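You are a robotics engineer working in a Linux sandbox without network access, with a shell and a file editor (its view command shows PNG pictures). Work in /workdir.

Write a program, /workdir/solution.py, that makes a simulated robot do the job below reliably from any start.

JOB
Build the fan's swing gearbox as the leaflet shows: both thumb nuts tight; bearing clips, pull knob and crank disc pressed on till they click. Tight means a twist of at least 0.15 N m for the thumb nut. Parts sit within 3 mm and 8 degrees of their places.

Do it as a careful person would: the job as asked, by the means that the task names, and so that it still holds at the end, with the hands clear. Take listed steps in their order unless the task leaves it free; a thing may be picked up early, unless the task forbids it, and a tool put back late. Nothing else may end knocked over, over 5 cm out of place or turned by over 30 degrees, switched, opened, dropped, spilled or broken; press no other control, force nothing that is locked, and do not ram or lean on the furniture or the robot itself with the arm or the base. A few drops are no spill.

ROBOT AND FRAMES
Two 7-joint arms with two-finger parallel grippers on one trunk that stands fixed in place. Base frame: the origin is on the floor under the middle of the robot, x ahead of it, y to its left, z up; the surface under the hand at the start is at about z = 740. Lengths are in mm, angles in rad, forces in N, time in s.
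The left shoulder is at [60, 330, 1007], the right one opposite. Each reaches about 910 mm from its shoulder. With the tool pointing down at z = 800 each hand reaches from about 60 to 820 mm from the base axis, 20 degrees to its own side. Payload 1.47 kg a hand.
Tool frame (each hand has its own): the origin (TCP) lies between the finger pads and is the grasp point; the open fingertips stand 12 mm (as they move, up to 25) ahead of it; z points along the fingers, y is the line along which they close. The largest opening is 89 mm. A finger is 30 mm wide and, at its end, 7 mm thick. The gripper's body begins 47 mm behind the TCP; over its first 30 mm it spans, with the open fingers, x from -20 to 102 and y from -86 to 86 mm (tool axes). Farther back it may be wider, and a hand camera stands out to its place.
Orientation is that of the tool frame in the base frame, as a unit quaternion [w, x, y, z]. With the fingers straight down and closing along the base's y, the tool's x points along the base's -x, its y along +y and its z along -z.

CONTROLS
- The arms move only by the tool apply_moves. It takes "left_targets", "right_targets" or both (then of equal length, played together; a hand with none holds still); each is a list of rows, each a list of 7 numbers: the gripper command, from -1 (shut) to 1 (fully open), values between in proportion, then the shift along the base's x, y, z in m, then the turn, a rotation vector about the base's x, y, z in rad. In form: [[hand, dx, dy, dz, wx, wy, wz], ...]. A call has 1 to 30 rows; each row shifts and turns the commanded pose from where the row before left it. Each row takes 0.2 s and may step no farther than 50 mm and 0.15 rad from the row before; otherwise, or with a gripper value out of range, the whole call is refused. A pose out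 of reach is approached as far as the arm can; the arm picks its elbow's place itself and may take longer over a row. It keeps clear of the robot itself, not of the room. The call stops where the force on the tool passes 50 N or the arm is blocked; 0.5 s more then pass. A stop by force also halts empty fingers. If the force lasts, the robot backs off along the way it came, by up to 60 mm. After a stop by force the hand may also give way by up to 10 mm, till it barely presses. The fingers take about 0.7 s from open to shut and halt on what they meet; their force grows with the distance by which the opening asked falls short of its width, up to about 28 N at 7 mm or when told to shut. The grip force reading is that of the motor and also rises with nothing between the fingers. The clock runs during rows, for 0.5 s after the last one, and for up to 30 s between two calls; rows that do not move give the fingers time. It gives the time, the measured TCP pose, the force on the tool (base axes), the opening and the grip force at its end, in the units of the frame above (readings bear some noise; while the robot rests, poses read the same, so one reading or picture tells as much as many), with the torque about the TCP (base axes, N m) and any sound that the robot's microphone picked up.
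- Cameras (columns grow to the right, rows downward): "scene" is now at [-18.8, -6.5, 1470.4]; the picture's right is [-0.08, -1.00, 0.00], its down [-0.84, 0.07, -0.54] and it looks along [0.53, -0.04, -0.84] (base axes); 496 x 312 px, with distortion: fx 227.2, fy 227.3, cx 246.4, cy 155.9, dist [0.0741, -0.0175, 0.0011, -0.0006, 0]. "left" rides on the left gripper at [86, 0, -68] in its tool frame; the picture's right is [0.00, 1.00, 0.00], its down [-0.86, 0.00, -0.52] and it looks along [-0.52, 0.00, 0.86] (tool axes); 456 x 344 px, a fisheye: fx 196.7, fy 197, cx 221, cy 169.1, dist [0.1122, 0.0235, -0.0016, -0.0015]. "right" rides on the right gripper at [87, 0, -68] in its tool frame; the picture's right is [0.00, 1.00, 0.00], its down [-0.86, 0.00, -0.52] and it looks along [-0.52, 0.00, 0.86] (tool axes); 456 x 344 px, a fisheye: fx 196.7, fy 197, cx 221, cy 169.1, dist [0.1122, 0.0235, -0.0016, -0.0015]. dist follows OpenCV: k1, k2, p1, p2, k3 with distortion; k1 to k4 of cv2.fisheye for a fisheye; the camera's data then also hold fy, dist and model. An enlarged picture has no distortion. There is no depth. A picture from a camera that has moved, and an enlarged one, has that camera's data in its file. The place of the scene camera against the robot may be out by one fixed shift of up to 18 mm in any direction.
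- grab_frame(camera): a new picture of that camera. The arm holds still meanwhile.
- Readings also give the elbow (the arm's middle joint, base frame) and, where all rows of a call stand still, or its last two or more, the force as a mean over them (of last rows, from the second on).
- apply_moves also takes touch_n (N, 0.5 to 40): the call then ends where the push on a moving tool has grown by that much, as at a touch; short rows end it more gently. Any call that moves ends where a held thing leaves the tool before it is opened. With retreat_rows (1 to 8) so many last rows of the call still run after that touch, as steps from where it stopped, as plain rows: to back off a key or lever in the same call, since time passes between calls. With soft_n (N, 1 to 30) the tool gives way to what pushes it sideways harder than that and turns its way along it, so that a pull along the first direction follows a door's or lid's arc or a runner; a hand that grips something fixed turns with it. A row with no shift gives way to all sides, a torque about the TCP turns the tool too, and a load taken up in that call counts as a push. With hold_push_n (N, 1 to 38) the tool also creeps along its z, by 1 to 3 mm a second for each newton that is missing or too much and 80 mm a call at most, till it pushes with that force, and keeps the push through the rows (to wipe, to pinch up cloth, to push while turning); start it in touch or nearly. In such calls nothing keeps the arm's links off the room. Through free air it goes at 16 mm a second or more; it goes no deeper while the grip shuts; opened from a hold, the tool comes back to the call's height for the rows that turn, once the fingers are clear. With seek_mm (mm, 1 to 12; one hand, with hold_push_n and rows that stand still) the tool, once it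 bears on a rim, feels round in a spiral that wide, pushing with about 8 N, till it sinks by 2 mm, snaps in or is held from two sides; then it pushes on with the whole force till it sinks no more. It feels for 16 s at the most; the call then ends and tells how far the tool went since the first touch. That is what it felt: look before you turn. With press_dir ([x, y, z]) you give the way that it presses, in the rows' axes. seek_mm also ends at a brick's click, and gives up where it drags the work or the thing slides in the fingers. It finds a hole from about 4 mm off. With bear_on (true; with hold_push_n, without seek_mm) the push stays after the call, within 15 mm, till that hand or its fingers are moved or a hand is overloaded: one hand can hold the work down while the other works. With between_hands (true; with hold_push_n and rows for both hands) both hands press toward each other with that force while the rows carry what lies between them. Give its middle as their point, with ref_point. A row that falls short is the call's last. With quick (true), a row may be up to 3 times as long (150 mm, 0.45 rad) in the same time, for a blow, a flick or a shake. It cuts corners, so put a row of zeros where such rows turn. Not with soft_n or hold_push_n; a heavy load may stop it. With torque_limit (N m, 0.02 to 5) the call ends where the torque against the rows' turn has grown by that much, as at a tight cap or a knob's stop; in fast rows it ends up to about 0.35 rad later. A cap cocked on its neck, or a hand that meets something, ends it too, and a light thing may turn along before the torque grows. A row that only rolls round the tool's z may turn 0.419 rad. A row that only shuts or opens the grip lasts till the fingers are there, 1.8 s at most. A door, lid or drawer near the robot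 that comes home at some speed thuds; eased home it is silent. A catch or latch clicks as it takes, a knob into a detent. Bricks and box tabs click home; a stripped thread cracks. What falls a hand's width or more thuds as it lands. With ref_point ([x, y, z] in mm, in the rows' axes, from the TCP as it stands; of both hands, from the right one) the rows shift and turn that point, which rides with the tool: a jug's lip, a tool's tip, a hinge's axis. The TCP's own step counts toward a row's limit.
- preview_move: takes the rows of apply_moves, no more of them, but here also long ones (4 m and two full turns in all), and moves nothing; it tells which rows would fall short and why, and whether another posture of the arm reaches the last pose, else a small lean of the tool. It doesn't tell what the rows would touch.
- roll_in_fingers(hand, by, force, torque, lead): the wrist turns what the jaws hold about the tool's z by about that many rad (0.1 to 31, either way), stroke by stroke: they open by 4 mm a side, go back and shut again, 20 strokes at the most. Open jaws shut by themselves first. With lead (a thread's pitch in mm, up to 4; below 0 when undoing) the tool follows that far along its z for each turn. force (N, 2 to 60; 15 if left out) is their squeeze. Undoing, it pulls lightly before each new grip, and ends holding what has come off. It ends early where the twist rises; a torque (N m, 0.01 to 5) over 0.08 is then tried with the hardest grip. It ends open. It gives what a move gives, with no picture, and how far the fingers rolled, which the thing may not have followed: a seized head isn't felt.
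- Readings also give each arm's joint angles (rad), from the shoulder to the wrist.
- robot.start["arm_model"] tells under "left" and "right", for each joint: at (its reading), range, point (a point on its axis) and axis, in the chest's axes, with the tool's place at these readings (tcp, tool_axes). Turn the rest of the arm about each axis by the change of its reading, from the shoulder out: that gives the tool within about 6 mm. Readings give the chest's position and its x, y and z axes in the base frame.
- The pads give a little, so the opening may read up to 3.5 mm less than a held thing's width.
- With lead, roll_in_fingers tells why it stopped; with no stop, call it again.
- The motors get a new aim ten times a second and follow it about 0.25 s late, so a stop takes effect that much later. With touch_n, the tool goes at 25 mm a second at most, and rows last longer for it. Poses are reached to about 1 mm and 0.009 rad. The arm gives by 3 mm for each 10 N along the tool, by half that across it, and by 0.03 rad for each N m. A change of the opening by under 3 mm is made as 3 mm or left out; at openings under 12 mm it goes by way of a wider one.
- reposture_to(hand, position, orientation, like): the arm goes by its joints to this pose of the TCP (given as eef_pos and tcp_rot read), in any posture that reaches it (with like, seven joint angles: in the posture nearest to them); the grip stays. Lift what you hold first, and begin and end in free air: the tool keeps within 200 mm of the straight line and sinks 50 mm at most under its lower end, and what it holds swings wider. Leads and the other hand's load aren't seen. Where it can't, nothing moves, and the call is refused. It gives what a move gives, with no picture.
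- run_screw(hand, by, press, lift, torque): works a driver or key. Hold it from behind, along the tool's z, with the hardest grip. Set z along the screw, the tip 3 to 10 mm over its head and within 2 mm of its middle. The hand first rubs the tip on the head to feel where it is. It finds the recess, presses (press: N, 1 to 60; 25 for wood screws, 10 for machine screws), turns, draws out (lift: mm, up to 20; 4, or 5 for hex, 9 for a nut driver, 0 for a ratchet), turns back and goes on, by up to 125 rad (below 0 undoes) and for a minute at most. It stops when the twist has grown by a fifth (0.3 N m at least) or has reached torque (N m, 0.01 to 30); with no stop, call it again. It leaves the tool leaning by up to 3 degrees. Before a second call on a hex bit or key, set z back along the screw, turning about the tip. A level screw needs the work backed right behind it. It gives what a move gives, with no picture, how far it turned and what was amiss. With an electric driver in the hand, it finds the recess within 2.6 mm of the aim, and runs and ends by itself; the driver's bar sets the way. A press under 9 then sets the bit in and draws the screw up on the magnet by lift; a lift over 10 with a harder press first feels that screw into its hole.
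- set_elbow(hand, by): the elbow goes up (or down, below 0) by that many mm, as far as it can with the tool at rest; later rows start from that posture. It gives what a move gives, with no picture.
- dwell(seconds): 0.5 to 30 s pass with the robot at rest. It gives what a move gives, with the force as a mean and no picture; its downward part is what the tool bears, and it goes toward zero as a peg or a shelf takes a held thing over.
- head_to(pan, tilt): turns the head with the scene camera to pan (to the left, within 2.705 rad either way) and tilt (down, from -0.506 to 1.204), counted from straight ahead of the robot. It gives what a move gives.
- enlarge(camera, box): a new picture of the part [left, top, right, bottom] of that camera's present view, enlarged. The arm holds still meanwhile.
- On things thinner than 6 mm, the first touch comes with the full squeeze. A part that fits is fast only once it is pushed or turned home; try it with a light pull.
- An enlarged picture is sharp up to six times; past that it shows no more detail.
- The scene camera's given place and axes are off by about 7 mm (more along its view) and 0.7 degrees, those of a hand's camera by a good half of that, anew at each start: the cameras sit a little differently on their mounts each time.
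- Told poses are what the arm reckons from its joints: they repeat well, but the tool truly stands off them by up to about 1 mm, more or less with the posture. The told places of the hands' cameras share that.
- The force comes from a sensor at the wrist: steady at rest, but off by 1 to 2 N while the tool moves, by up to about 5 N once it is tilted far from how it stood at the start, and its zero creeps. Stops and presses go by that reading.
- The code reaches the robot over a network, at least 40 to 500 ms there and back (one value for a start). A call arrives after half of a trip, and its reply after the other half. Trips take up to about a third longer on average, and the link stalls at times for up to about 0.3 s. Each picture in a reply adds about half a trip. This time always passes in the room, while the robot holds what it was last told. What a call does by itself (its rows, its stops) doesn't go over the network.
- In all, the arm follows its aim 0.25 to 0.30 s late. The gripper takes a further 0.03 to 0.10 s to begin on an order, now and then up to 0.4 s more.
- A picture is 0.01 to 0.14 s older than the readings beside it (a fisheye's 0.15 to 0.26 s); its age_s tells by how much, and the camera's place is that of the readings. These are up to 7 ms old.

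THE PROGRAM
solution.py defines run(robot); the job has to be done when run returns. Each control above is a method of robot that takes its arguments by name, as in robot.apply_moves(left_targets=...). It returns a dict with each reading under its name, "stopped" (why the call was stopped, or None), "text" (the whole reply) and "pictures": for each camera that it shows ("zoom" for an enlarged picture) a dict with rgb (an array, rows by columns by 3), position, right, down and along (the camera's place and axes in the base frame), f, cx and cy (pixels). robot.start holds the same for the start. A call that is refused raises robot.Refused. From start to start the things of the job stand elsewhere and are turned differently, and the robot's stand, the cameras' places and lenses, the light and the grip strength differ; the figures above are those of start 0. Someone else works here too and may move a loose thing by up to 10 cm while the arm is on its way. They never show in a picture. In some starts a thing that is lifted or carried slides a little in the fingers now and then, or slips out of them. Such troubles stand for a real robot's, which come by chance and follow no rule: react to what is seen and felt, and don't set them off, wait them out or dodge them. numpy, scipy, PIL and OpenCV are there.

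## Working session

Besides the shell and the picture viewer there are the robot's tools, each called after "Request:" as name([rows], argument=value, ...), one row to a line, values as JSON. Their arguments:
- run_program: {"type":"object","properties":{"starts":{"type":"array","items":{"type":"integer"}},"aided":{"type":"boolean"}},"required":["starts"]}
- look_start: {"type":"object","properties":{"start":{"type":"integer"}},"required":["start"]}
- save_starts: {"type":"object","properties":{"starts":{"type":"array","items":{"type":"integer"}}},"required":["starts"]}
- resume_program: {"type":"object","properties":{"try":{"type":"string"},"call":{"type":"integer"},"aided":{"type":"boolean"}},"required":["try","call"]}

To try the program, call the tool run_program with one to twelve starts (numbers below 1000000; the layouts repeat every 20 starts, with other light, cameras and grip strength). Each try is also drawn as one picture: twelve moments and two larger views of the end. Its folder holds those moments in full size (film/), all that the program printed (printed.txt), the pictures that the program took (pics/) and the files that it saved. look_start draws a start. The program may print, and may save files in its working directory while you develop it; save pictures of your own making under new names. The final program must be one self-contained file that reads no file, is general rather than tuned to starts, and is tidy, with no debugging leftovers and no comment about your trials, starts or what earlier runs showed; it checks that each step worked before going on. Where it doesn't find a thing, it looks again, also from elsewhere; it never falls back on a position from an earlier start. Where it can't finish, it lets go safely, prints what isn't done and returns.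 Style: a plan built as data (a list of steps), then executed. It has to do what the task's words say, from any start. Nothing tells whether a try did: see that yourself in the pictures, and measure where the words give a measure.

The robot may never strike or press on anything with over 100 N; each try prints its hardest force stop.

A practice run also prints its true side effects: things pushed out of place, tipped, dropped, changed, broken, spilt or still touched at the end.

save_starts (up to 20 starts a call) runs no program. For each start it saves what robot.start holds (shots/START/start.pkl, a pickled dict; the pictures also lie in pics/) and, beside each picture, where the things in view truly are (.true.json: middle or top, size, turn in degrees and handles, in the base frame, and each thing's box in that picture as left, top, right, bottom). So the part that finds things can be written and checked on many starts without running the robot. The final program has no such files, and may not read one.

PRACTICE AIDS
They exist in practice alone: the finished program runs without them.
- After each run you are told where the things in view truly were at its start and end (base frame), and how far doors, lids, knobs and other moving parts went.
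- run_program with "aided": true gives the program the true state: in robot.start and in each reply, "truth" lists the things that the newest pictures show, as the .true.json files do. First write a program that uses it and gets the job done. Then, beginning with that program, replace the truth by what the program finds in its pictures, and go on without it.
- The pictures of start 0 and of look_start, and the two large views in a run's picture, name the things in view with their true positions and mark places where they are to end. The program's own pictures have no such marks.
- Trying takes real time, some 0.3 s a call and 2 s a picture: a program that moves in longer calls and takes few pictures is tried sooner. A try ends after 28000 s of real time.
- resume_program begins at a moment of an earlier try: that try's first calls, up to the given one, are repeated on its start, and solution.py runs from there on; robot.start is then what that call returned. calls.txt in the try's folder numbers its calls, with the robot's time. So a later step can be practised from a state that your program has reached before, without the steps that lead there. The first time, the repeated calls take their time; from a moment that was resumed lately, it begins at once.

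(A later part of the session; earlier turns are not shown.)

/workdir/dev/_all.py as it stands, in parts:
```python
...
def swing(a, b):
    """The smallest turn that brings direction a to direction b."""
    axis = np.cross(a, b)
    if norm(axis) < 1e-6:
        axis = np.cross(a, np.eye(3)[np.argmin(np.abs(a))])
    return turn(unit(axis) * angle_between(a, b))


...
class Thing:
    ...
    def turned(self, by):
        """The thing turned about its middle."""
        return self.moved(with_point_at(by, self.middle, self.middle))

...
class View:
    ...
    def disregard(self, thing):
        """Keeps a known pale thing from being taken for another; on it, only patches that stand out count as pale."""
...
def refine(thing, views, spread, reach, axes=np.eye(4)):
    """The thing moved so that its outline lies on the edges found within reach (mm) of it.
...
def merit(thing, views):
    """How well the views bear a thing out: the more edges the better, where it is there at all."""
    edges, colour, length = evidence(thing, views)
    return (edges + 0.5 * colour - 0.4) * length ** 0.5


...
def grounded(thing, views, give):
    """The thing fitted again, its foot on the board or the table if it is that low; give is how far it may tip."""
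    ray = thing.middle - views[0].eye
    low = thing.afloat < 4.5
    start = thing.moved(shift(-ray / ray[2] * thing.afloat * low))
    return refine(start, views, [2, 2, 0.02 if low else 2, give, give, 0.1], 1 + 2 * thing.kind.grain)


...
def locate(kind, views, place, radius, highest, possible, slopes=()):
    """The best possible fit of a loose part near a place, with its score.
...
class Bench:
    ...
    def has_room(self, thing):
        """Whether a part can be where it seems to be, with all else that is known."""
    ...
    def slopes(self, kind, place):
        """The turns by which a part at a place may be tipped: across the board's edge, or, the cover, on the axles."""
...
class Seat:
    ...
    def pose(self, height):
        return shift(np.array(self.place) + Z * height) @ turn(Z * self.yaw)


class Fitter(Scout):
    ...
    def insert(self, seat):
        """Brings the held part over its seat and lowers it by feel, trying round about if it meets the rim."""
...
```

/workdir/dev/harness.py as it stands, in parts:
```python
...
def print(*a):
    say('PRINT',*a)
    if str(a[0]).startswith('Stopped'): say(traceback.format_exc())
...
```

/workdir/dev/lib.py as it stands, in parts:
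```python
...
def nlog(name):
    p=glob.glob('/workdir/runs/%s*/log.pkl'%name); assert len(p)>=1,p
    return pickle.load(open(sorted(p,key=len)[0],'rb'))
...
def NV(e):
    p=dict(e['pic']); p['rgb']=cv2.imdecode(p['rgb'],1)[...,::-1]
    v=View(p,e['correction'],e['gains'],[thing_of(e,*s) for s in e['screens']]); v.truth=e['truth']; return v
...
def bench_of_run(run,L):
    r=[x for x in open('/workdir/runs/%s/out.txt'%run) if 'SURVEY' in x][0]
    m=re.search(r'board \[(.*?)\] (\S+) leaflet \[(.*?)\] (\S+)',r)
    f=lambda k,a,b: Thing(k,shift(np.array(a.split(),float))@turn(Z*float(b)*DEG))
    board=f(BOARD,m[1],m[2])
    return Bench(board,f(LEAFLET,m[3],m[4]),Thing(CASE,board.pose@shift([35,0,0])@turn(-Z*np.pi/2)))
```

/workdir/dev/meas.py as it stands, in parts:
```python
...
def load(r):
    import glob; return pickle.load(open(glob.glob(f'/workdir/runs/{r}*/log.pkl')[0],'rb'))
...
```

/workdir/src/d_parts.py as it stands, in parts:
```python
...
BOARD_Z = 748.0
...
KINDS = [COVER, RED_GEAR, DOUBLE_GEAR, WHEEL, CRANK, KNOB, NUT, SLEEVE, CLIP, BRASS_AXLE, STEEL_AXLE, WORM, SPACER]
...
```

```bash
cd /workdir && cat dev/t_insp.py; cat dev/ed.py; cat dev/harness.py; cat dev/extra.py
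```

```text
"""t_insp.py run:view:kind ...  - locate as inspect does it"""
import sys; sys.path.insert(0,'/workdir/dev')
from lib import *
ims=[];lab=[]
for spec in sys.argv[1:]:
    run,i,kn=spec.split(':'); run=run.replace('s','_start'); i=int(i); L=nlog(run); B=bench_of_run(run,L)
    views=[NV(L[i-1]),NV(L[i])]; kind=[k for k in KINDS if kn in k.name][0]; e=L[i]
    g=[s for s in e['screens'] if s[0] in('gearbox','gear case')]
    if g: B.gearbox=thing_of(e,*g[0])
    for v in views: v.disregard(B.gearbox)
    t=min([t for v in views for t in v.truth if kn in t['name']],key=lambda t:norm(t['centre']-e['P']),default=dict(centre=e['P'],tilt=-1))
    highest = B.tallest() if B.on_gearbox(kind,e['P']) else BOARD_Z + 6
    t0=time.time(); sc,f=locate(kind,views,e['P'],80 if kind is COVER else (e['size']-62)/2,highest,B.has_room,B.slopes(kind,e["P"]))
    if f is None: print(spec,None); continue
    print(spec,'->',round(sc,1),t['centre'],t['tilt'],'err',(f.middle-t['centre']).round(1),'lean %.0f'%(kind.lean(f.pose)/DEG),np.array(evidence(f,views)),'OK' if borne_out(f,views) else 'ok.85' if borne_out(f,views,.85) else 'ok.81' if borne_out(f,views,.81) else 'no','%.0fs'%(time.time()-t0),flush=True)
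    ims+=[draw(v,[f],None,280) for v in views]; lab+=[spec,'']
mont(ims,'/workdir/pics/m.png',6,lab)
def sub(p,a,b):
    p='/workdir/'+p; s=open(p).read(); assert s.count(a)==1,(p,a,s.count(a)); open(p,'w').write(s.replace(a,b))
def between(p,a,b,new):
    """replace from marker a up to (not including) marker b (None: end)"""
    p='/workdir/'+p; s=open(p).read(); assert s.count(a)==1,(p,a,s.count(a)); i=s.index(a); j=s.index(b,i+1) if b else len(s); open(p,'w').write(s[:i]+new+s[j:])


# ================================================================ development logging
import pickle,time,traceback,builtins,sys
OUT=open('out.txt','w'); LOG=[]; TRUTH={}; T0=time.time(); CLOCK=[0,0]
np.set_printoptions(precision=2,suppress=True,linewidth=200)
def say(*a): builtins.print('%4.0f c%d v%d'%(CLOCK[0],CLOCK[1],len(LOG)-1),*[round(float(x),2) if isinstance(x,(float,np.floating)) else x for x in a],file=OUT,flush=True)
def print(*a):
    say('PRINT',*a)
    if str(a[0]).startswith('Stopped'): say(traceback.format_exc())
class Spy:
    def __init__(s,r): s._r=r; s.start=r.start; s.Refused=r.Refused; s.last=None
    def __getattr__(s,n):
        def f(**k):
            if n in ('set_elbow','reposture_to'):
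                h=[h for h in CREW.hands if h.side==k['hand']][0]; say(n,h.side,'aim',pd(h.aim),'is',pd(h.pose),h.joints,'q7 %.2f'%posture(h.side,h.aim)[1])
            if time.time()-T0>LIMIT: raise RuntimeError('dev time limit')
            r=getattr(s._r,n)(**k)
            if n in ('set_elbow','reposture_to'): say('   then',np.array(r[k['hand']+'_joint angles']),np.array(r[k['hand']+'_eef_pos'])-h.pose[:3,3])
            s.last=r; CLOCK[0]=r.get('time_s',CLOCK[0]); CLOCK[1]+=1
            for row in r['text'].splitlines():
                if row.startswith('heard'): say('HEARD',row)
            if r.get('stopped') and 'changed by as much' not in r['stopped']: say('STOPPED',n,r['stopped'][:150])
            if 'torque_limit' in k: say('TWIST',[(r[h+'_ft_torque'],r[h+'_ft_force'],r[h+'_opening'],r[h+'_gripper_force']) for h in ('left','right') if h+'_targets' in k],'before',CREW.hand.torque)
            if 'seek_mm' in k: say('SEEK',[x[:260] for x in r['text'].splitlines() if not x.startswith(('left','right','chest','head ','time'))][:3])
            if n=='roll_in_fingers': say('ROLL',k,[x for x in r['text'].splitlines() if not x.startswith(('left','right','chest','head ','time'))][:4],r[k['hand']+'_ft_torque'],r[k['hand']+'_eef_pos'],[x for x in r if 'roll' in x])
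            return r
        return f
_look=Camera.look
def look(self,pose,point,size,screens=()):
    v=_look(self,pose,point,size,screens); r=self.robot.last; p=dict(r['pictures']['zoom']); p['rgb']=cv2.imencode('.jpg',p['rgb'][...,::-1],[1,96,cv2.IMWRITE_JPEG_SAMPLING_FACTOR,cv2.IMWRITE_JPEG_SAMPLING_FACTOR_444])[1]
    f=sys._getframe(1); tag=[]
    while f and len(tag)<2:
        if f.f_code.co_name not in ('look','views_of','w','wide_view'): tag.append(f.f_code.co_name)
        f=f.f_back
    v.index=len(LOG); v.truth=r.get('truth') or []; h=[h for h in CREW.hands if h.side==self.name]
    LOG.append(dict(tag=tag[0],pic=p,hand=self.name,correction=self.correction,gains=self.gains,screens=[(t.kind.name,t.pose) for t in screens],truth=v.truth,P=np.array(point),size=size,fits=[],
        pose=h[0].pose if h else None,joints=h[0].joints if h else None,opening=h[0].opening if h else 0,load=(h[0].load.kind.name,h[0].load.pose) if h and h[0].load else None,fitted=[(t.kind.name,t.pose) for t in CREW.bench.fitted.values()] if CREW.bench else []))
    return v
Camera.look=look
def err(t,views):
    n='gear case' if t.kind.name=='gearbox' else t.kind.name; m=carry(t.pose,CASE.shape.middle) if n=='gear case' else t.middle
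    T=[u for v in views for u in v.truth if n in u['name']]
    return np.round(min((m-u['centre'] for u in T),key=norm),1) if T else '?'
def desc(t,views):
    for v in views: LOG[v.index]['fits'].append((t.kind.name,t.pose))
    return '%s at %s lean %.0f yaw %.1f err %s ev %s'%(t.kind.name,np.round(t.middle,1),t.kind.lean(t.pose)/DEG,heading(t.pose[:3,1])/DEG-90,err(t,views),np.array(evidence(t,views)))
def hook(owner,name,after):
    f=owner[name] if isinstance(owner,dict) else getattr(owner,name)
    def w(*a,**k):
        t=time.time(); r=f(*a,**k); after(r,time.time()-t,*a); return r
    if isinstance(owner,dict): owner[name]=w
    else: setattr(owner,name,w)
G=globals()
hook(G,'locate',lambda r,t,*a: r[1] and say('  locate',desc(r[1],a[1]),'merit %.1f'%r[0],'OK' if borne_out(r[1],a[1]) else 'no','%.1fs'%t))
hook(G,'track',lambda r,t,*a: say('  track',LOG[-1]['tag'],desc(r,a[1]),'moved',r.middle-a[0].middle))
hook(G,'level_fit',lambda r,t,*a: say('  level_fit',desc(r,[a[1]]),'%.1fs'%t))
hook(G,'loose_fit',lambda r,t,*a: say('  loose_fit',desc(r,[a[1]]),'%.1fs'%t))
hook(G,'hand_eye',lambda r,t,*a: say('hand_eye',r[0][:3,3],rotvec(r[0])*1e3,r[1][:3,3],r[2]))
hook(Scout,'survey',lambda r,t,s,*a: say('SURVEY missing',[k.name for k in s.missing()],'board',s.bench.board.pose[:3,3],heading(s.bench.board.pose[:3,0])/DEG,'leaflet',s.bench.leaflet.pose[:3,3],heading(s.bench.leaflet.pose[:3,0])/DEG,'%.0fs'%t))
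_init=Scout.__init__
def init(s,*a): 
    global CREW; CREW=s; _init(s,*a)
Scout.__init__=init
def pd(p): return '%s yaw %.0f tilt %.0f'%(np.round(p[:3,3],1),yaw_of(p)/DEG,tilt_of(p)/DEG)
def gd(g):
    if not g.hand: return 'none'
    return '%.2f %s w%.0f o%.0f pitch %.0f tip %s tool %s'%(g.cost,g.hand.side,g.width,g.opening,tilt_of(g.hold)/DEG,carry(g.hold,Z*tip_reach(g.width)).round(1),pd(g.part@g.hold))
def incase(h):
    if not CREW.bench: return ''
    p=inverse(CREW.bench.gearbox.pose)@h.pose@(h.load.pose if h.load else shift(Z*tip_reach(h.opening)))
    return ('part %s low %.1f'%(np.round(Thing(h.load.kind,p).middle,1),Thing(h.load.kind,p).lowest)) if h.load else 'tips %s'%np.round(p[:3,3],1)
def rel(a,b,frame): return '%s pitch %.1f'%(np.round((b.middle-a.middle)@frame[:3,:3],1),rotvec(b.pose@inverse(a.pose))@frame[:3,1]/DEG)
hook(G,'choose_grasp',lambda r,t,*a: say(' grasp',a[2].kind.name,gd(r),'%.1fs'%t))
hook(G,'choose_goal',lambda r,t,*a: say(' goal',pd(r@inverse(a[1].load.pose)),'lean %.0f'%(a[1].load.kind.lean(r)/DEG),'%.1fs'%t))
hook(Hand,'feel_to',lambda r,t,h,goal,*a: say('  feel','TOUCH' if r else 'free',incase(h),'miss',np.round(h.pose[:3,3]-goal[:3,3],1),'F',h.force))
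hook(Hand,'open_to',lambda r,t,h,o: abs(h.opening-o)>1 and say('  opening',h.opening,'asked',o,'N',h.robot.last.get(h.side+'_gripper_force')))
def _cl(seen,t,held,view,pads):
    LOG[view.index]['fits'].append((seen.kind.name,seen.pose))
    say('  load',rel(held,seen,pads),np.array(evidence(seen,[view])),'err',err(seen,[view]))
hook(G,'in_fingers',_cl)
_sits=Fitter.sits
def sits(s,thing,seat):
    r=_sits(s,thing,seat)
    if sys._getframe(1).f_code.co_name=='measure':
        v=sys._getframe(1).f_locals['views']; home=Thing(seat.kind,s.bench.gearbox.pose@seat.pose(0)); desc(thing,v)
        say(' MEASURE',seat.kind.name,r,'miss',np.round((thing.middle-home.middle)@s.bench.gearbox.pose[:3,:3],1),'ang %.1f'%(seat.kind.misfit(thing.pose,home.pose)/DEG),'ev',np.array(evidence(thing,v)),'err',err(thing,v))
    return r
Fitter.sits=sits
_co=carry_out
def carry_out(f,step): say('STEP',step.words,'real %.0f cpu %.0f'%(time.time()-T0,time.process_time())); _co(f,step)
_follow=Hand.follow
def follow(h,path,**k):
    r=_follow(h,path,**k)
    f=sys._getframe(1)
    if f.f_code.co_name=='wring': h.debug_felt=(f.f_locals['idle'],f.f_locals['felt'][3:])
    if not k and norm(h.force)>7: say('  force',h.force,incase(h))
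    return r
Hand.follow=follow
hook(Hand,'wring',lambda r,t,h,tw: say('  WRING',r,tw,h.joints[6],incase(h),h.debug_felt[0],np.array(h.debug_felt[1]),'after',h.torque,[x for x in h.robot.last if 'mean' in x]))
hook(Fitter,'rub',lambda r,t,s,seat: say('  RUBBED',incase(s.hand),s.hand.force))
import os,re
LIMIT=9000
say('cwd',os.getcwd())
def setup(robot): pass
_run=run
def run(robot):
    try: setup(robot); _run(Spy(robot))
    except Exception: say('CRASH',traceback.format_exc()); builtins.print('CRASH')
    finally:
        say('END real %.0f cpu %.0f'%(time.time()-T0,time.process_time())); pickle.dump(LOG,open('log.pkl','wb'))
def variant(robot): return int(re.findall(r'start(\d+)',os.getcwd())[-1])
ORDER=[WORM,CLIP,BRASS_AXLE,STEEL_AXLE,WHEEL,DOUBLE_GEAR,SPACER,RED_GEAR,SLEEVE,COVER,NUT,KNOB,CRANK]
DROP=[]
_ins=Fitter.insert
def insert(s,seat):
    if seat.kind in DROP:
        DROP.remove(seat.kind); hand=s.hand
        goal=choose_goal(s.bench,hand,s.seat_goals(seat)); a=RNG.uniform(0,6.28); r=RNG.uniform(4,26)
        s.travel(s.raised(shift([r*np.cos(a),r*np.sin(a),0])@goal@inverse(hand.load.pose)))
        hand.slipped,hand.load=hand.load,None
        hand.open_to(hand.opening+12)
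        raise Setback('TEST DROP')
    return _ins(s,seat)
Fitter.insert=insert
def setup(robot):
    global RNG
    n=variant(robot); say('VARIANT',n); RNG=np.random.default_rng(n)
    DROP[:]=[[SLEEVE]*2+[COVER],[SLEEVE]*2+[COVER],[SLEEVE]*2+[NUT]*2,[COVER,NUT,NUT],[COVER,KNOB],[COVER]*2,[BRASS_AXLE]*2+[SLEEVE],[BRASS_AXLE]*2+[SPACER],[STEEL_AXLE]*2,[STEEL_AXLE]*2,[CLIP]*2,[CLIP]*2][n-420]
```

```bash
cd /workdir && python3 dev/t_insp.py 049s423:33:red 049s423:163:red 2>&1 | tail; grep -n "red gear" runs/049_start423/out.txt | cut -c1-200 | head -40
```

```text
049s423:33:red -> 11.5 [452.0, -145.0, 757.0] 0 err [1.5 0.6 0.2] lean 8 [  0.69   0.65 486.18] OK 3s
049s423:163:red -> 10.9 [452.0, -145.0, 757.0] 0 err [ 3.  -0.3 -1.2] lean 5 [  0.7    0.62 435.27] OK 2s
51: 236 c122 v33   locate large red gear at [ 453.5 -144.3  756.6] lean 7 yaw -78.6 err [ 1.5  0.7 -0.4] ev [  0.7    0.66 477.87] merit 11.6 OK 22.8s
306:1180 c619 v158 STEP put on the red gear real 2103 cpu 233
307:1180 c619 v158  grasp large red gear 1.28 right w39 o53 pitch 180 tip [3. 0. 8.] tool [ 453.4 -143.8  776.8] yaw -79 tilt 7 1.0s
310:1203 c630 v159   track glance large red gear at [ 454.7 -144.8  756.6] lean 7 yaw -77.5 err [ 2.7  0.2 -0.4] ev [  0.76   0.62 243.89] moved [ 1.16 -0.45  0.  ]
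312:1208 c633 v160   track glance large red gear at [ 454.3 -144.6  756.6] lean 7 yaw -77.5 err [ 2.3  0.4 -0.4] ev [  0.32   0.38 230.03] moved [-0.39  0.17  0.  ]
313:1208 c633 v160 PRINT Trying to put on the red gear: the large red gear is not where it was.
317:1221 c642 v163   locate large red gear at [ 455.  -145.3  755.8] lean 5 yaw -79.4 err [ 3.  -0.3 -1.2] ev [  0.7    0.61 435.32] merit 10.8 OK 2.8s
318:1221 c642 v163  grasp large red gear 1.36 right w39 o53 pitch 180 tip [3. 0. 8.] tool [ 455.2 -146.6  775.9] yaw 101 tilt 5 0.9s
319:1232 c646 v164   track glance large red gear at [ 453.6 -144.7  755.8] lean 5 yaw -259.2 err [ 1.6  0.3 -1.2] ev [  0.79   0.6  233.98] moved [-1.41  0.59  0.  ]
321:1240 c651 v165   track glance large red gear at [ 453.8 -144.9  755.8] lean 5 yaw -259.4 err [ 1.8  0.1 -1.2] ev [  0.38   0.4  229.7 ] moved [ 0.25 -0.24  0.  ]
322:1240 c651 v165 PRINT Trying to put on the red gear: the large red gear is not where it was.
325:1253 c660 v168   locate large red gear at [ 453.6 -144.6  756.8] lean 0 yaw -215.7 err [ 1.6  0.4 -0.2] ev [  0.7    0.68 483.39] merit 13.0 OK 4.1s
326:1253 c660 v168  grasp large red gear 1.14 right w39 o53 pitch 180 tip [3. 0. 9.] tool [ 451.7 -142.3  775.7] yaw -51 tilt 0 1.9s
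327:1267 c665 v169   track glance large red gear at [ 455.  -144.7  756.8] lean 0 yaw -50.7 err [ 3.   0.3 -0.2] ev [  0.83   0.63 214.65] moved [ 1.34 -0.07  0.  ]
329:1273 c668 v170   track glance large red gear at [ 453.8 -145.   756.8] lean 0 yaw -50.7 err [ 1.8 -0.  -0.2] ev [  0.62   0.6  229.53] moved [-1.19 -0.32  0.  ]
342:1312 c693 v177  MEASURE large red gear True miss [-0.9  0.2  0.7] ang 1.8 ev [  0.64   0.76 382.74] err [ 2.2 -0.2  0.5]
```

```bash
cd /workdir && cat > dev/t_flat.py <<'E'
import sys; sys.path.insert(0,'/workdir/dev')
from lib import *
ims=[];lab=[]
for spec in sys.argv[1:]:
    run,i,kn=spec.split(':'); run=run.replace('s','_start'); i=int(i); L=nlog(run); B=bench_of_run(run,L)
    views=[NV(L[i-1]),NV(L[i])]; kind=[k for k in KINDS if kn in k.name][0]; e=L[i]
    for v in views: v.disregard(B.gearbox)
    sc,f=locate(kind,views,e['P'],(e['size']-62)/2,BOARD_Z+6,B.has_room,B.slopes(kind,e["P"]))
    print(spec,sc,f.middle,f.afloat,merit(f,views))
    up=f.pose[:3,2]*np.sign(f.pose[2,2]); fl=f.turned(swing(up,Z)); print(' turned afloat',fl.afloat)
    g=grounded(fl,views,0); print(' flat',g.middle,g.afloat,merit(g,views),B.has_room(g))
    g2=refine(fl,views,[2,2,2,0,0,.1],2); print(' free flat',g2.middle,g2.afloat,merit(g2,views),B.has_room(g2))
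E
python3 dev/t_flat.py 049s423:33:red 049s423:163:red 049s423:168:red; grep -n "afloat" -A6 src/c_shape.py src/d_parts.py | head -40; grep -n "FIXTURES" -B1 -A8 src/d_parts.py
```

```text
049s423:33:red 11.497737546414049 [ 453.46 -144.38  757.18] 2.5252945228025965 13.526750054604763
 turned afloat 5.175683013458297
 flat [ 453.59 -144.74  756.71] 4.709616419634017 12.200698347538422 True
 free flat [ 453.59 -144.72  756.68] 4.675770524762015 12.230789667313008 True
049s423:163:red 10.858065714237469 [ 455.  -145.3  755.8] 2.163968756622353 12.774194957926435
 turned afloat 3.7991363073390403
 flat [ 455.08 -145.2   752.  ] 0.0037011350308375768 5.917611966612356 True
 free flat [ 454.96 -144.91  756.25] 4.246484692425497 11.84918132006634 True
049s423:168:red 12.88282149166735 [ 453.63 -144.62  756.78] 4.776769000724926 14.003066838768857
 turned afloat 4.776769000708555
 flat [ 453.63 -144.62  756.79] 4.792254036672148 13.970103606444525 True
 free flat [ 453.63 -144.62  756.78] 4.784072523841701 13.968327858737347 True
145-BOARD = Kind("work board", "blue", Shape(Slab((-175, 175), (-390, 390), (-8, 0), spacing=15)))
146:FIXTURES = Kind("board's rack, rests and pegs", "wood", Shape(
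147-    Slab((99, 121), (155, 275), (0, 10), 3),
148-    *[Slab((x - 3, x + 3), (143, 157), (0, 17)) for x in (-109, -71)],
149-    *[Lathe(stepped((11, 2.9)), pose=shift([x, y, 0])) for x, y in ((15, 225), (15, 295), (-10, -285))],
150-    Lathe(stepped((5, 9), (12, 2.8)), pose=shift([-100, -145, 0]))))
151-LEAFLET = Kind("leaflet", "white", Shape(Slab((0, 2), (-211, 211), (0, 305), pose=turn(Y * 27 * DEG), spacing=10)),
152-               same_reversed=False)
153-
154-
```

```bash
cd /workdir && grep -n "afloat" src/*.py; grep -n "def afloat" -B3 -A8 src/*.py; for f in runs/04[4-9]*/out.txt; do grep -m1 "locate large red gear" $f | cut -c1-150; done | awk '{print}' | sed 's/.*at \[/[/' | cut -c1-110 | sort -k6 | awk '{ if ($0 !~ /lean 0 /) print }'; for f in runs/04[4-9]*/out.txt; do grep -m1 "locate large red gear" $f; done | wc -l
```

```text
src/e_vision.py:22:    def afloat(self):
src/e_vision.py:345:    low = thing.afloat < 4.5
src/e_vision.py:346:    start = thing.moved(shift(-ray / ray[2] * thing.afloat * low))
src/e_vision.py:358:        if not 0.5 < abs(flat.afloat) < 4:
src/e_vision.py:359:            yield 1 - 0.05 * (flat.kind.lean(flat.pose) > 0.1) - 0.08 * (flat.afloat > 1), flat
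src/e_vision.py-19-        return self.points[:, 2].min()
src/e_vision.py-20-
src/e_vision.py-21-    @property
src/e_vision.py:22:    def afloat(self):
src/e_vision.py-23-        """The height of its lowest point over the board or the table, whichever is nearer."""
src/e_vision.py-24-        return min((self.lowest - z for z in (TABLE_Z, BOARD_Z)), key=abs)
src/e_vision.py-25-
src/e_vision.py-26-    def moved(self, by):
src/e_vision.py-27-        return Thing(self.kind, by @ self.pose)
src/e_vision.py-28-
src/e_vision.py-29-    def turned(self, by):
src/e_vision.py-30-        """The thing turned about its middle."""
[ 299.8 -143.3  753.1] lean 36 yaw 14.0 err [-2.2  1.7 -3.9] ev [  0.28   0.52 460.65] merit 2.6 no 7.9s
[ 453.5 -144.3  756.6] lean 7 yaw -78.6 err [ 1.5  0.7 -0.4] ev [  0.7    0.66 477.87] merit 11.6 OK 22.8s
[ 452.2 -143.8  757. ] lean 6 yaw -125.0 err [ 0.2  1.2 -0. ] ev [  0.75   0.62 488.54] merit 12.5 OK 3.5s
[ 452.4 -143.9  757. ] lean 6 yaw -133.2 err [0.4 1.1 0. ] ev [  0.77   0.61 492.49] merit 12.8 OK 19.6s
[501.8 -94.2 757.7] lean 7 yaw -47.0 err [-0.2  0.8  0.7] ev [  0.8    0.66 487.92] merit 13.7 OK 13.7s
52
```

```bash
cd /workdir && sed -n 1,145p src/d_parts.py; sed -n 1,60p src/e_vision.py; python3 - <<'E'
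import glob,json,collections
c=collections.Counter()
for f in glob.glob('/workdir/shots/*/pics/*scene*.true.json'):
    for t in json.load(open(f)) if isinstance(json.load(open(f)),list) else json.load(open(f)).get('things',[]):
        if 'red gear' in t['name']: c[str({k:(v[2] if k in('middle','centre','top') else None) for k,v in t.items() if k in('middle','centre','top')})]+=1
print(c)
E
```

```text
# ---------------------------------------------------------------- the parts, the bench and the gripper

TABLE_Z = 740.0
BOARD_Z = 748.0
BOARD_HALF = np.array([175.0, 390.0])
FULL_OPENING = 88.8

# Places along the case, from its middle; the worm's end is the negative one.
WORM_X, CLUTCH_X, IDLER_X, CRANK_X, STUD_X = -46.43, -25.44, -1.68, 25.35, 70.95
BEARING_Y = 19.0
NUT_PITCH = 1.0
TIGHT, WELL_TIGHT = 0.15, 0.205


class Grip:
    """Where a part is pinched: across the y axis of a frame in it, on a patch of its side."""

    def __init__(self, width, zs, half_x=0.0, frame=np.eye(4)):
        self.width = width
        self.zs = zs
        self.half_x = half_x
        self.frame = frame


def endwise(length, half, zs=None):
    """The grip on both ends of a lying part, which serves to get it out of a tight place."""
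    return Grip(length, zs or (-half, half), half, shift(Z * length / 2) @ turn(X * 90 * DEG))


@dataclass(eq=False)
class Kind:
    """A kind of part. Its z axis points up once it is fitted; ups are the axes that can point up at rest."""
    name: str
    colour: str
    shape: Shape
    grips: list = ()
    ups: tuple = (Z,)
    round_about: np.ndarray = None
    same_reversed: bool = True
    same_inverted: bool = False
    number: int = 1
    least_clarity: float = 0.78

    @property
    def grain(self):
        """The finest detail that counts while the part is searched for."""
        toothed = any(solid.rims[:, 6].any() for solid in self.shape.solids)
        return max(1.1 if toothed else 0.55, self.shape.reach / 40)

    @cached_property
    def symmetries(self):
        return [turn(Z * np.pi * a) @ with_point_at(turn(X * np.pi * b), self.shape.middle, self.shape.middle)
                for a in range(1 + self.same_reversed) for b in range(1 + self.same_inverted)]

    def equivalents(self, pose):
        """Poses that cannot be told from the given one."""
        if self.round_about is not Z:
            return pose @ np.array(self.symmetries)
        return pose @ np.concatenate([end @ SPINS for end in self.symmetries[:1 + self.same_inverted]])

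    def lean(self, pose):
        """How far the part is from standing as it will when fitted."""
        return np.arccos(np.clip(abs(pose[2, 2]) if self.same_inverted else pose[2, 2], -1, 1))

    def misfit(self, poses, other):
        """The angle between poses of the part and another one, as far as its symmetry lets it matter."""
        turns = [np.swapaxes(poses[..., :3, :3], -1, -2) @ (other @ same)[:3, :3] for same in self.symmetries]
        if self.round_about is None:
            cosines = (np.trace(turns, axis1=-2, axis2=-1) - 1) / 2
        else:
            cosines = turns @ self.round_about @ self.round_about
        return np.arccos(np.clip(cosines.max(0), -1, 1))


def bore(height):
    return [(0, 3.85), (0.6, 3.2), (height - 0.6, 3.2), (height, 3.85)]


def stepped(*steps):
    """The outline of stacked cylinders, each given as (top, radius)."""
    feet = [0] + [top for top, _ in steps]
    return [point for foot, (top, radius) in zip(feet, steps) for point in ((foot, radius), (top, radius))]


def gear(*steps):
    return Shape(Lathe(stepped(*steps), [(0, 3.2), (steps[-1][0], 3.2)], [r for _, r in steps if r > 7]))


def axle(length):
    return Shape(Lathe([(0, 2), (1, 3), (length - 1, 3), (length, 2)]))


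def mirrored(outline):
    return [(-z, radius) for z, radius in outline[::-1]] + outline


CASE = Kind("gear case", "grey", Shape(
    Slab((-80, 80), (-29.55, 29.55), (0, 6.1), 6),
    Slab((-61, 61), (-29.55, 29.55), (6.1, 14), 6, wall=3.15),
    *[Lathe([(6.1, 6.45), (36.7, 6.45), (36.7, 2.96), (52, 2.96), (53, 1.8)], pose=shift(X * x))
      for x in (-STUD_X, STUD_X)],
    *[Lathe([(6.1, 6.3), (9.67, 6.3)], [(6.1, 3.2), (9, 3.2), (9.67, 3.9)], pose=shift(X * x))
      for x in (CLUTCH_X, IDLER_X, CRANK_X)],
    *[Slab((a * 3.48, a * 5.85), (b * 15.6, b * 22.4), (6.1, 18.75), pose=shift(X * WORM_X))
      for a in (-1, 1) for b in (-1, 1)]), same_reversed=False, least_clarity=0.6)
WORM = Kind("steel worm", "grey", Shape(Lathe(
    mirrored([(11.5, 5), (11.5, 4.1), (14, 4.1), (14, 3), (22.9, 3), (23.5, 2.4)]),
    toothed=[5], pose=turn(X * 90 * DEG))),
    [Grip(47, (-2, 2), 2), Grip(10, (-0.5, 0.5), 8, turn(Z * 90 * DEG))], round_about=Y, least_clarity=0.54)
CLIP = Kind("bearing clip", "brass", Shape(
    Slab((-4.35, 4.35), (-9.1, 9.1), (4.5, 11.7), spacing=1.2),
    *[Slab((-4.35, 4.35), (a * 6.5, a * 9.15), (0, 4.5), spacing=1.2) for a in (-1, 1)]),
    [Grip(18.6, (2, 11.8), 4.5), Grip(9, (4.5, 11.8), 6, turn(Z * 90 * DEG)), endwise(11.9, 4.3, (6.5, 9.1))],
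    (Z, X, -Z, Y), number=2)
STEEL_AXLE = Kind("long steel axle", "grey", axle(54), [Grip(6, (36, 53)), Grip(6, (22, 32)), endwise(54, 1.8)],
                  (Z, X), Z, same_inverted=True, number=2, least_clarity=0.62)
BRASS_AXLE = Kind("short brass axle", "brass", axle(34), [Grip(6, (20, 33)), endwise(34, 1.8)], (Z, X), Z,
                  same_inverted=True)
WHEEL = Kind("white worm wheel", "white", gear((8, 15.6), (17, 7.2)),
             [Grip(31.2, (0, 8))], (Z, X, -Z), Z, least_clarity=0.72)
DOUBLE_GEAR = Kind("yellow double gear", "yellow", gear((8.8, 6.5), (15.8, 16.6), (23.8, 7.2)),
                   [Grip(33.2, (8.8, 15.8))], (Z, X, -Z), Z)
SPACER = Kind("gear spacer", "black", Shape(Lathe(stepped((16.8, 6.5)), bore(16.8))),
              [Grip(13, (6, 16.8)), endwise(16.8, 4.5)], (Z, X), Z, same_inverted=True, least_clarity=0.95)
RED_GEAR = Kind("large red gear", "red", gear((8, 19.5)), [Grip(39.2, (0, 8))], (Z, X), Z, same_inverted=True)
SLEEVE = Kind("clutch sleeve", "green", Shape(Lathe(stepped((9, 8)), bore(9))),
              [Grip(16, (0, 9)), endwise(9, 5.5)], (Z, X), Z, same_inverted=True)
COVER = Kind("gear cover", "white", Shape(
    Slab((-80, 80), (-29.5, 29.5), (22.7, 26.7), 6),
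    Slab((-61, 61), (-29.5, 29.5), (0, 24), 6, wall=3),
    *[Lathe([(26.69, r), (26.7, r)], pose=shift(X * x))
      for x, r in ((-STUD_X, 3.35), (CLUTCH_X, 3.6), (CRANK_X, 3.6), (STUD_X, 3.35))]),
    [Grip(59, (10, 26.7), 10)], (Z, -Z), least_clarity=0.95)
NUT = Kind("thumb nut", "brass", Shape(Lathe(stepped((3.8, 6.5), (12.8, 10.65)), bore(12.8))),
           [Grip(22, (3.8, 12.8)), endwise(12.8, 4.5)], (Z, X, -Z), Z, number=2)
KNOB = Kind("pull knob", "white", Shape(Lathe(
    [(0, 6.5), (15.3, 6.5), (15.3, 8.5), (17.4, 10.5), (26.4, 10.5), (28.9, 8)], [(0, 3.85), (0.6, 3.2), (15, 3.2)])),
    [Grip(21, (17.4, 26.4)), endwise(28.9, 4.5)], (Z, X, -Z), Z)
CRANK_PIN = Kind("crank pin", "grey", Shape(Lathe([(9.8, 2.5), (17, 2.5), (17.8, 1.7)], pose=shift(X * 11))))
CRANK = Kind("crank disc", "black", Shape(Lathe(stepped((9.8, 16)), bore(9.8)), *CRANK_PIN.shape.solids),
             [Grip(32, (0, 9.8), 0, spin) for spin in SPINS], (Z, X, Y, -X, -Y, -Z), same_reversed=False)
KINDS = [COVER, RED_GEAR, DOUBLE_GEAR, WHEEL, CRANK, KNOB, NUT, SLEEVE, CLIP, BRASS_AXLE, STEEL_AXLE, WORM, SPACER]

RACK_HOLES = [(110, y, 25) for y in (171, 215, 259)]
BOARD = Kind("work board", "blue", Shape(Slab((-175, 175), (-390, 390), (-8, 0), spacing=15)))
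# ---------------------------------------------------------------- seeing

@dataclass(eq=False)
class Thing:
    """A part, or anything else that has a shape, where it was last seen."""
    kind: Kind
    pose: np.ndarray

    @property
    def middle(self):
        return carry(self.pose, self.kind.shape.middle)

    @property
    def points(self):
        return carry(self.pose, self.kind.shape.points)

    @property
    def lowest(self):
        return self.points[:, 2].min()

    @property
    def afloat(self):
        """The height of its lowest point over the board or the table, whichever is nearer."""
        return min((self.lowest - z for z in (TABLE_Z, BOARD_Z)), key=abs)

    def moved(self, by):
        return Thing(self.kind, by @ self.pose)

    def turned(self, by):
        """The thing turned about its middle."""
        return self.moved(with_point_at(by, self.middle, self.middle))

    def set_at(self, place):
        """The thing with its middle over a place, and its lowest point level with it."""
        return self.moved(shift(place - np.r_[self.middle[:2], self.lowest]))

    def distance(self, points, limit):
        return self.kind.shape.distance(carry(inverse(self.pose), points), limit)

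    def hides(self, points, eye):
        back = inverse(self.pose)
        return self.kind.shape.hides(carry(back, points), carry(back, eye))


BOARD_BLUE = np.array([0.79, 1.0, 1.23])
FAINT_EDGE = 0.03
TOOTH_BLUR = 1.1


def ramp(values, zero, one):
    return np.clip((values - zero) / (one - zero), 0, 1)


def likeness(rgb, colour):
    """How well each pixel fits a colour, from 0 to 1."""
    red, green, blue = np.moveaxis(np.log(rgb + 6), -1, 0)
    warmth, lime, light = red - blue, green - (red + blue) / 2, rgb[..., 1]
    neutral = ramp(warmth, -0.26, -0.12) * ramp(warmth, 0.44, 0.3) * ramp(np.abs(lime), 0.2, 0.1)
    yellow = ramp(lime, 0.11, 0.2) * ramp(warmth, 0.1, 0.4)
    return {
Counter({"{'centre': 757.0}": 20})
```

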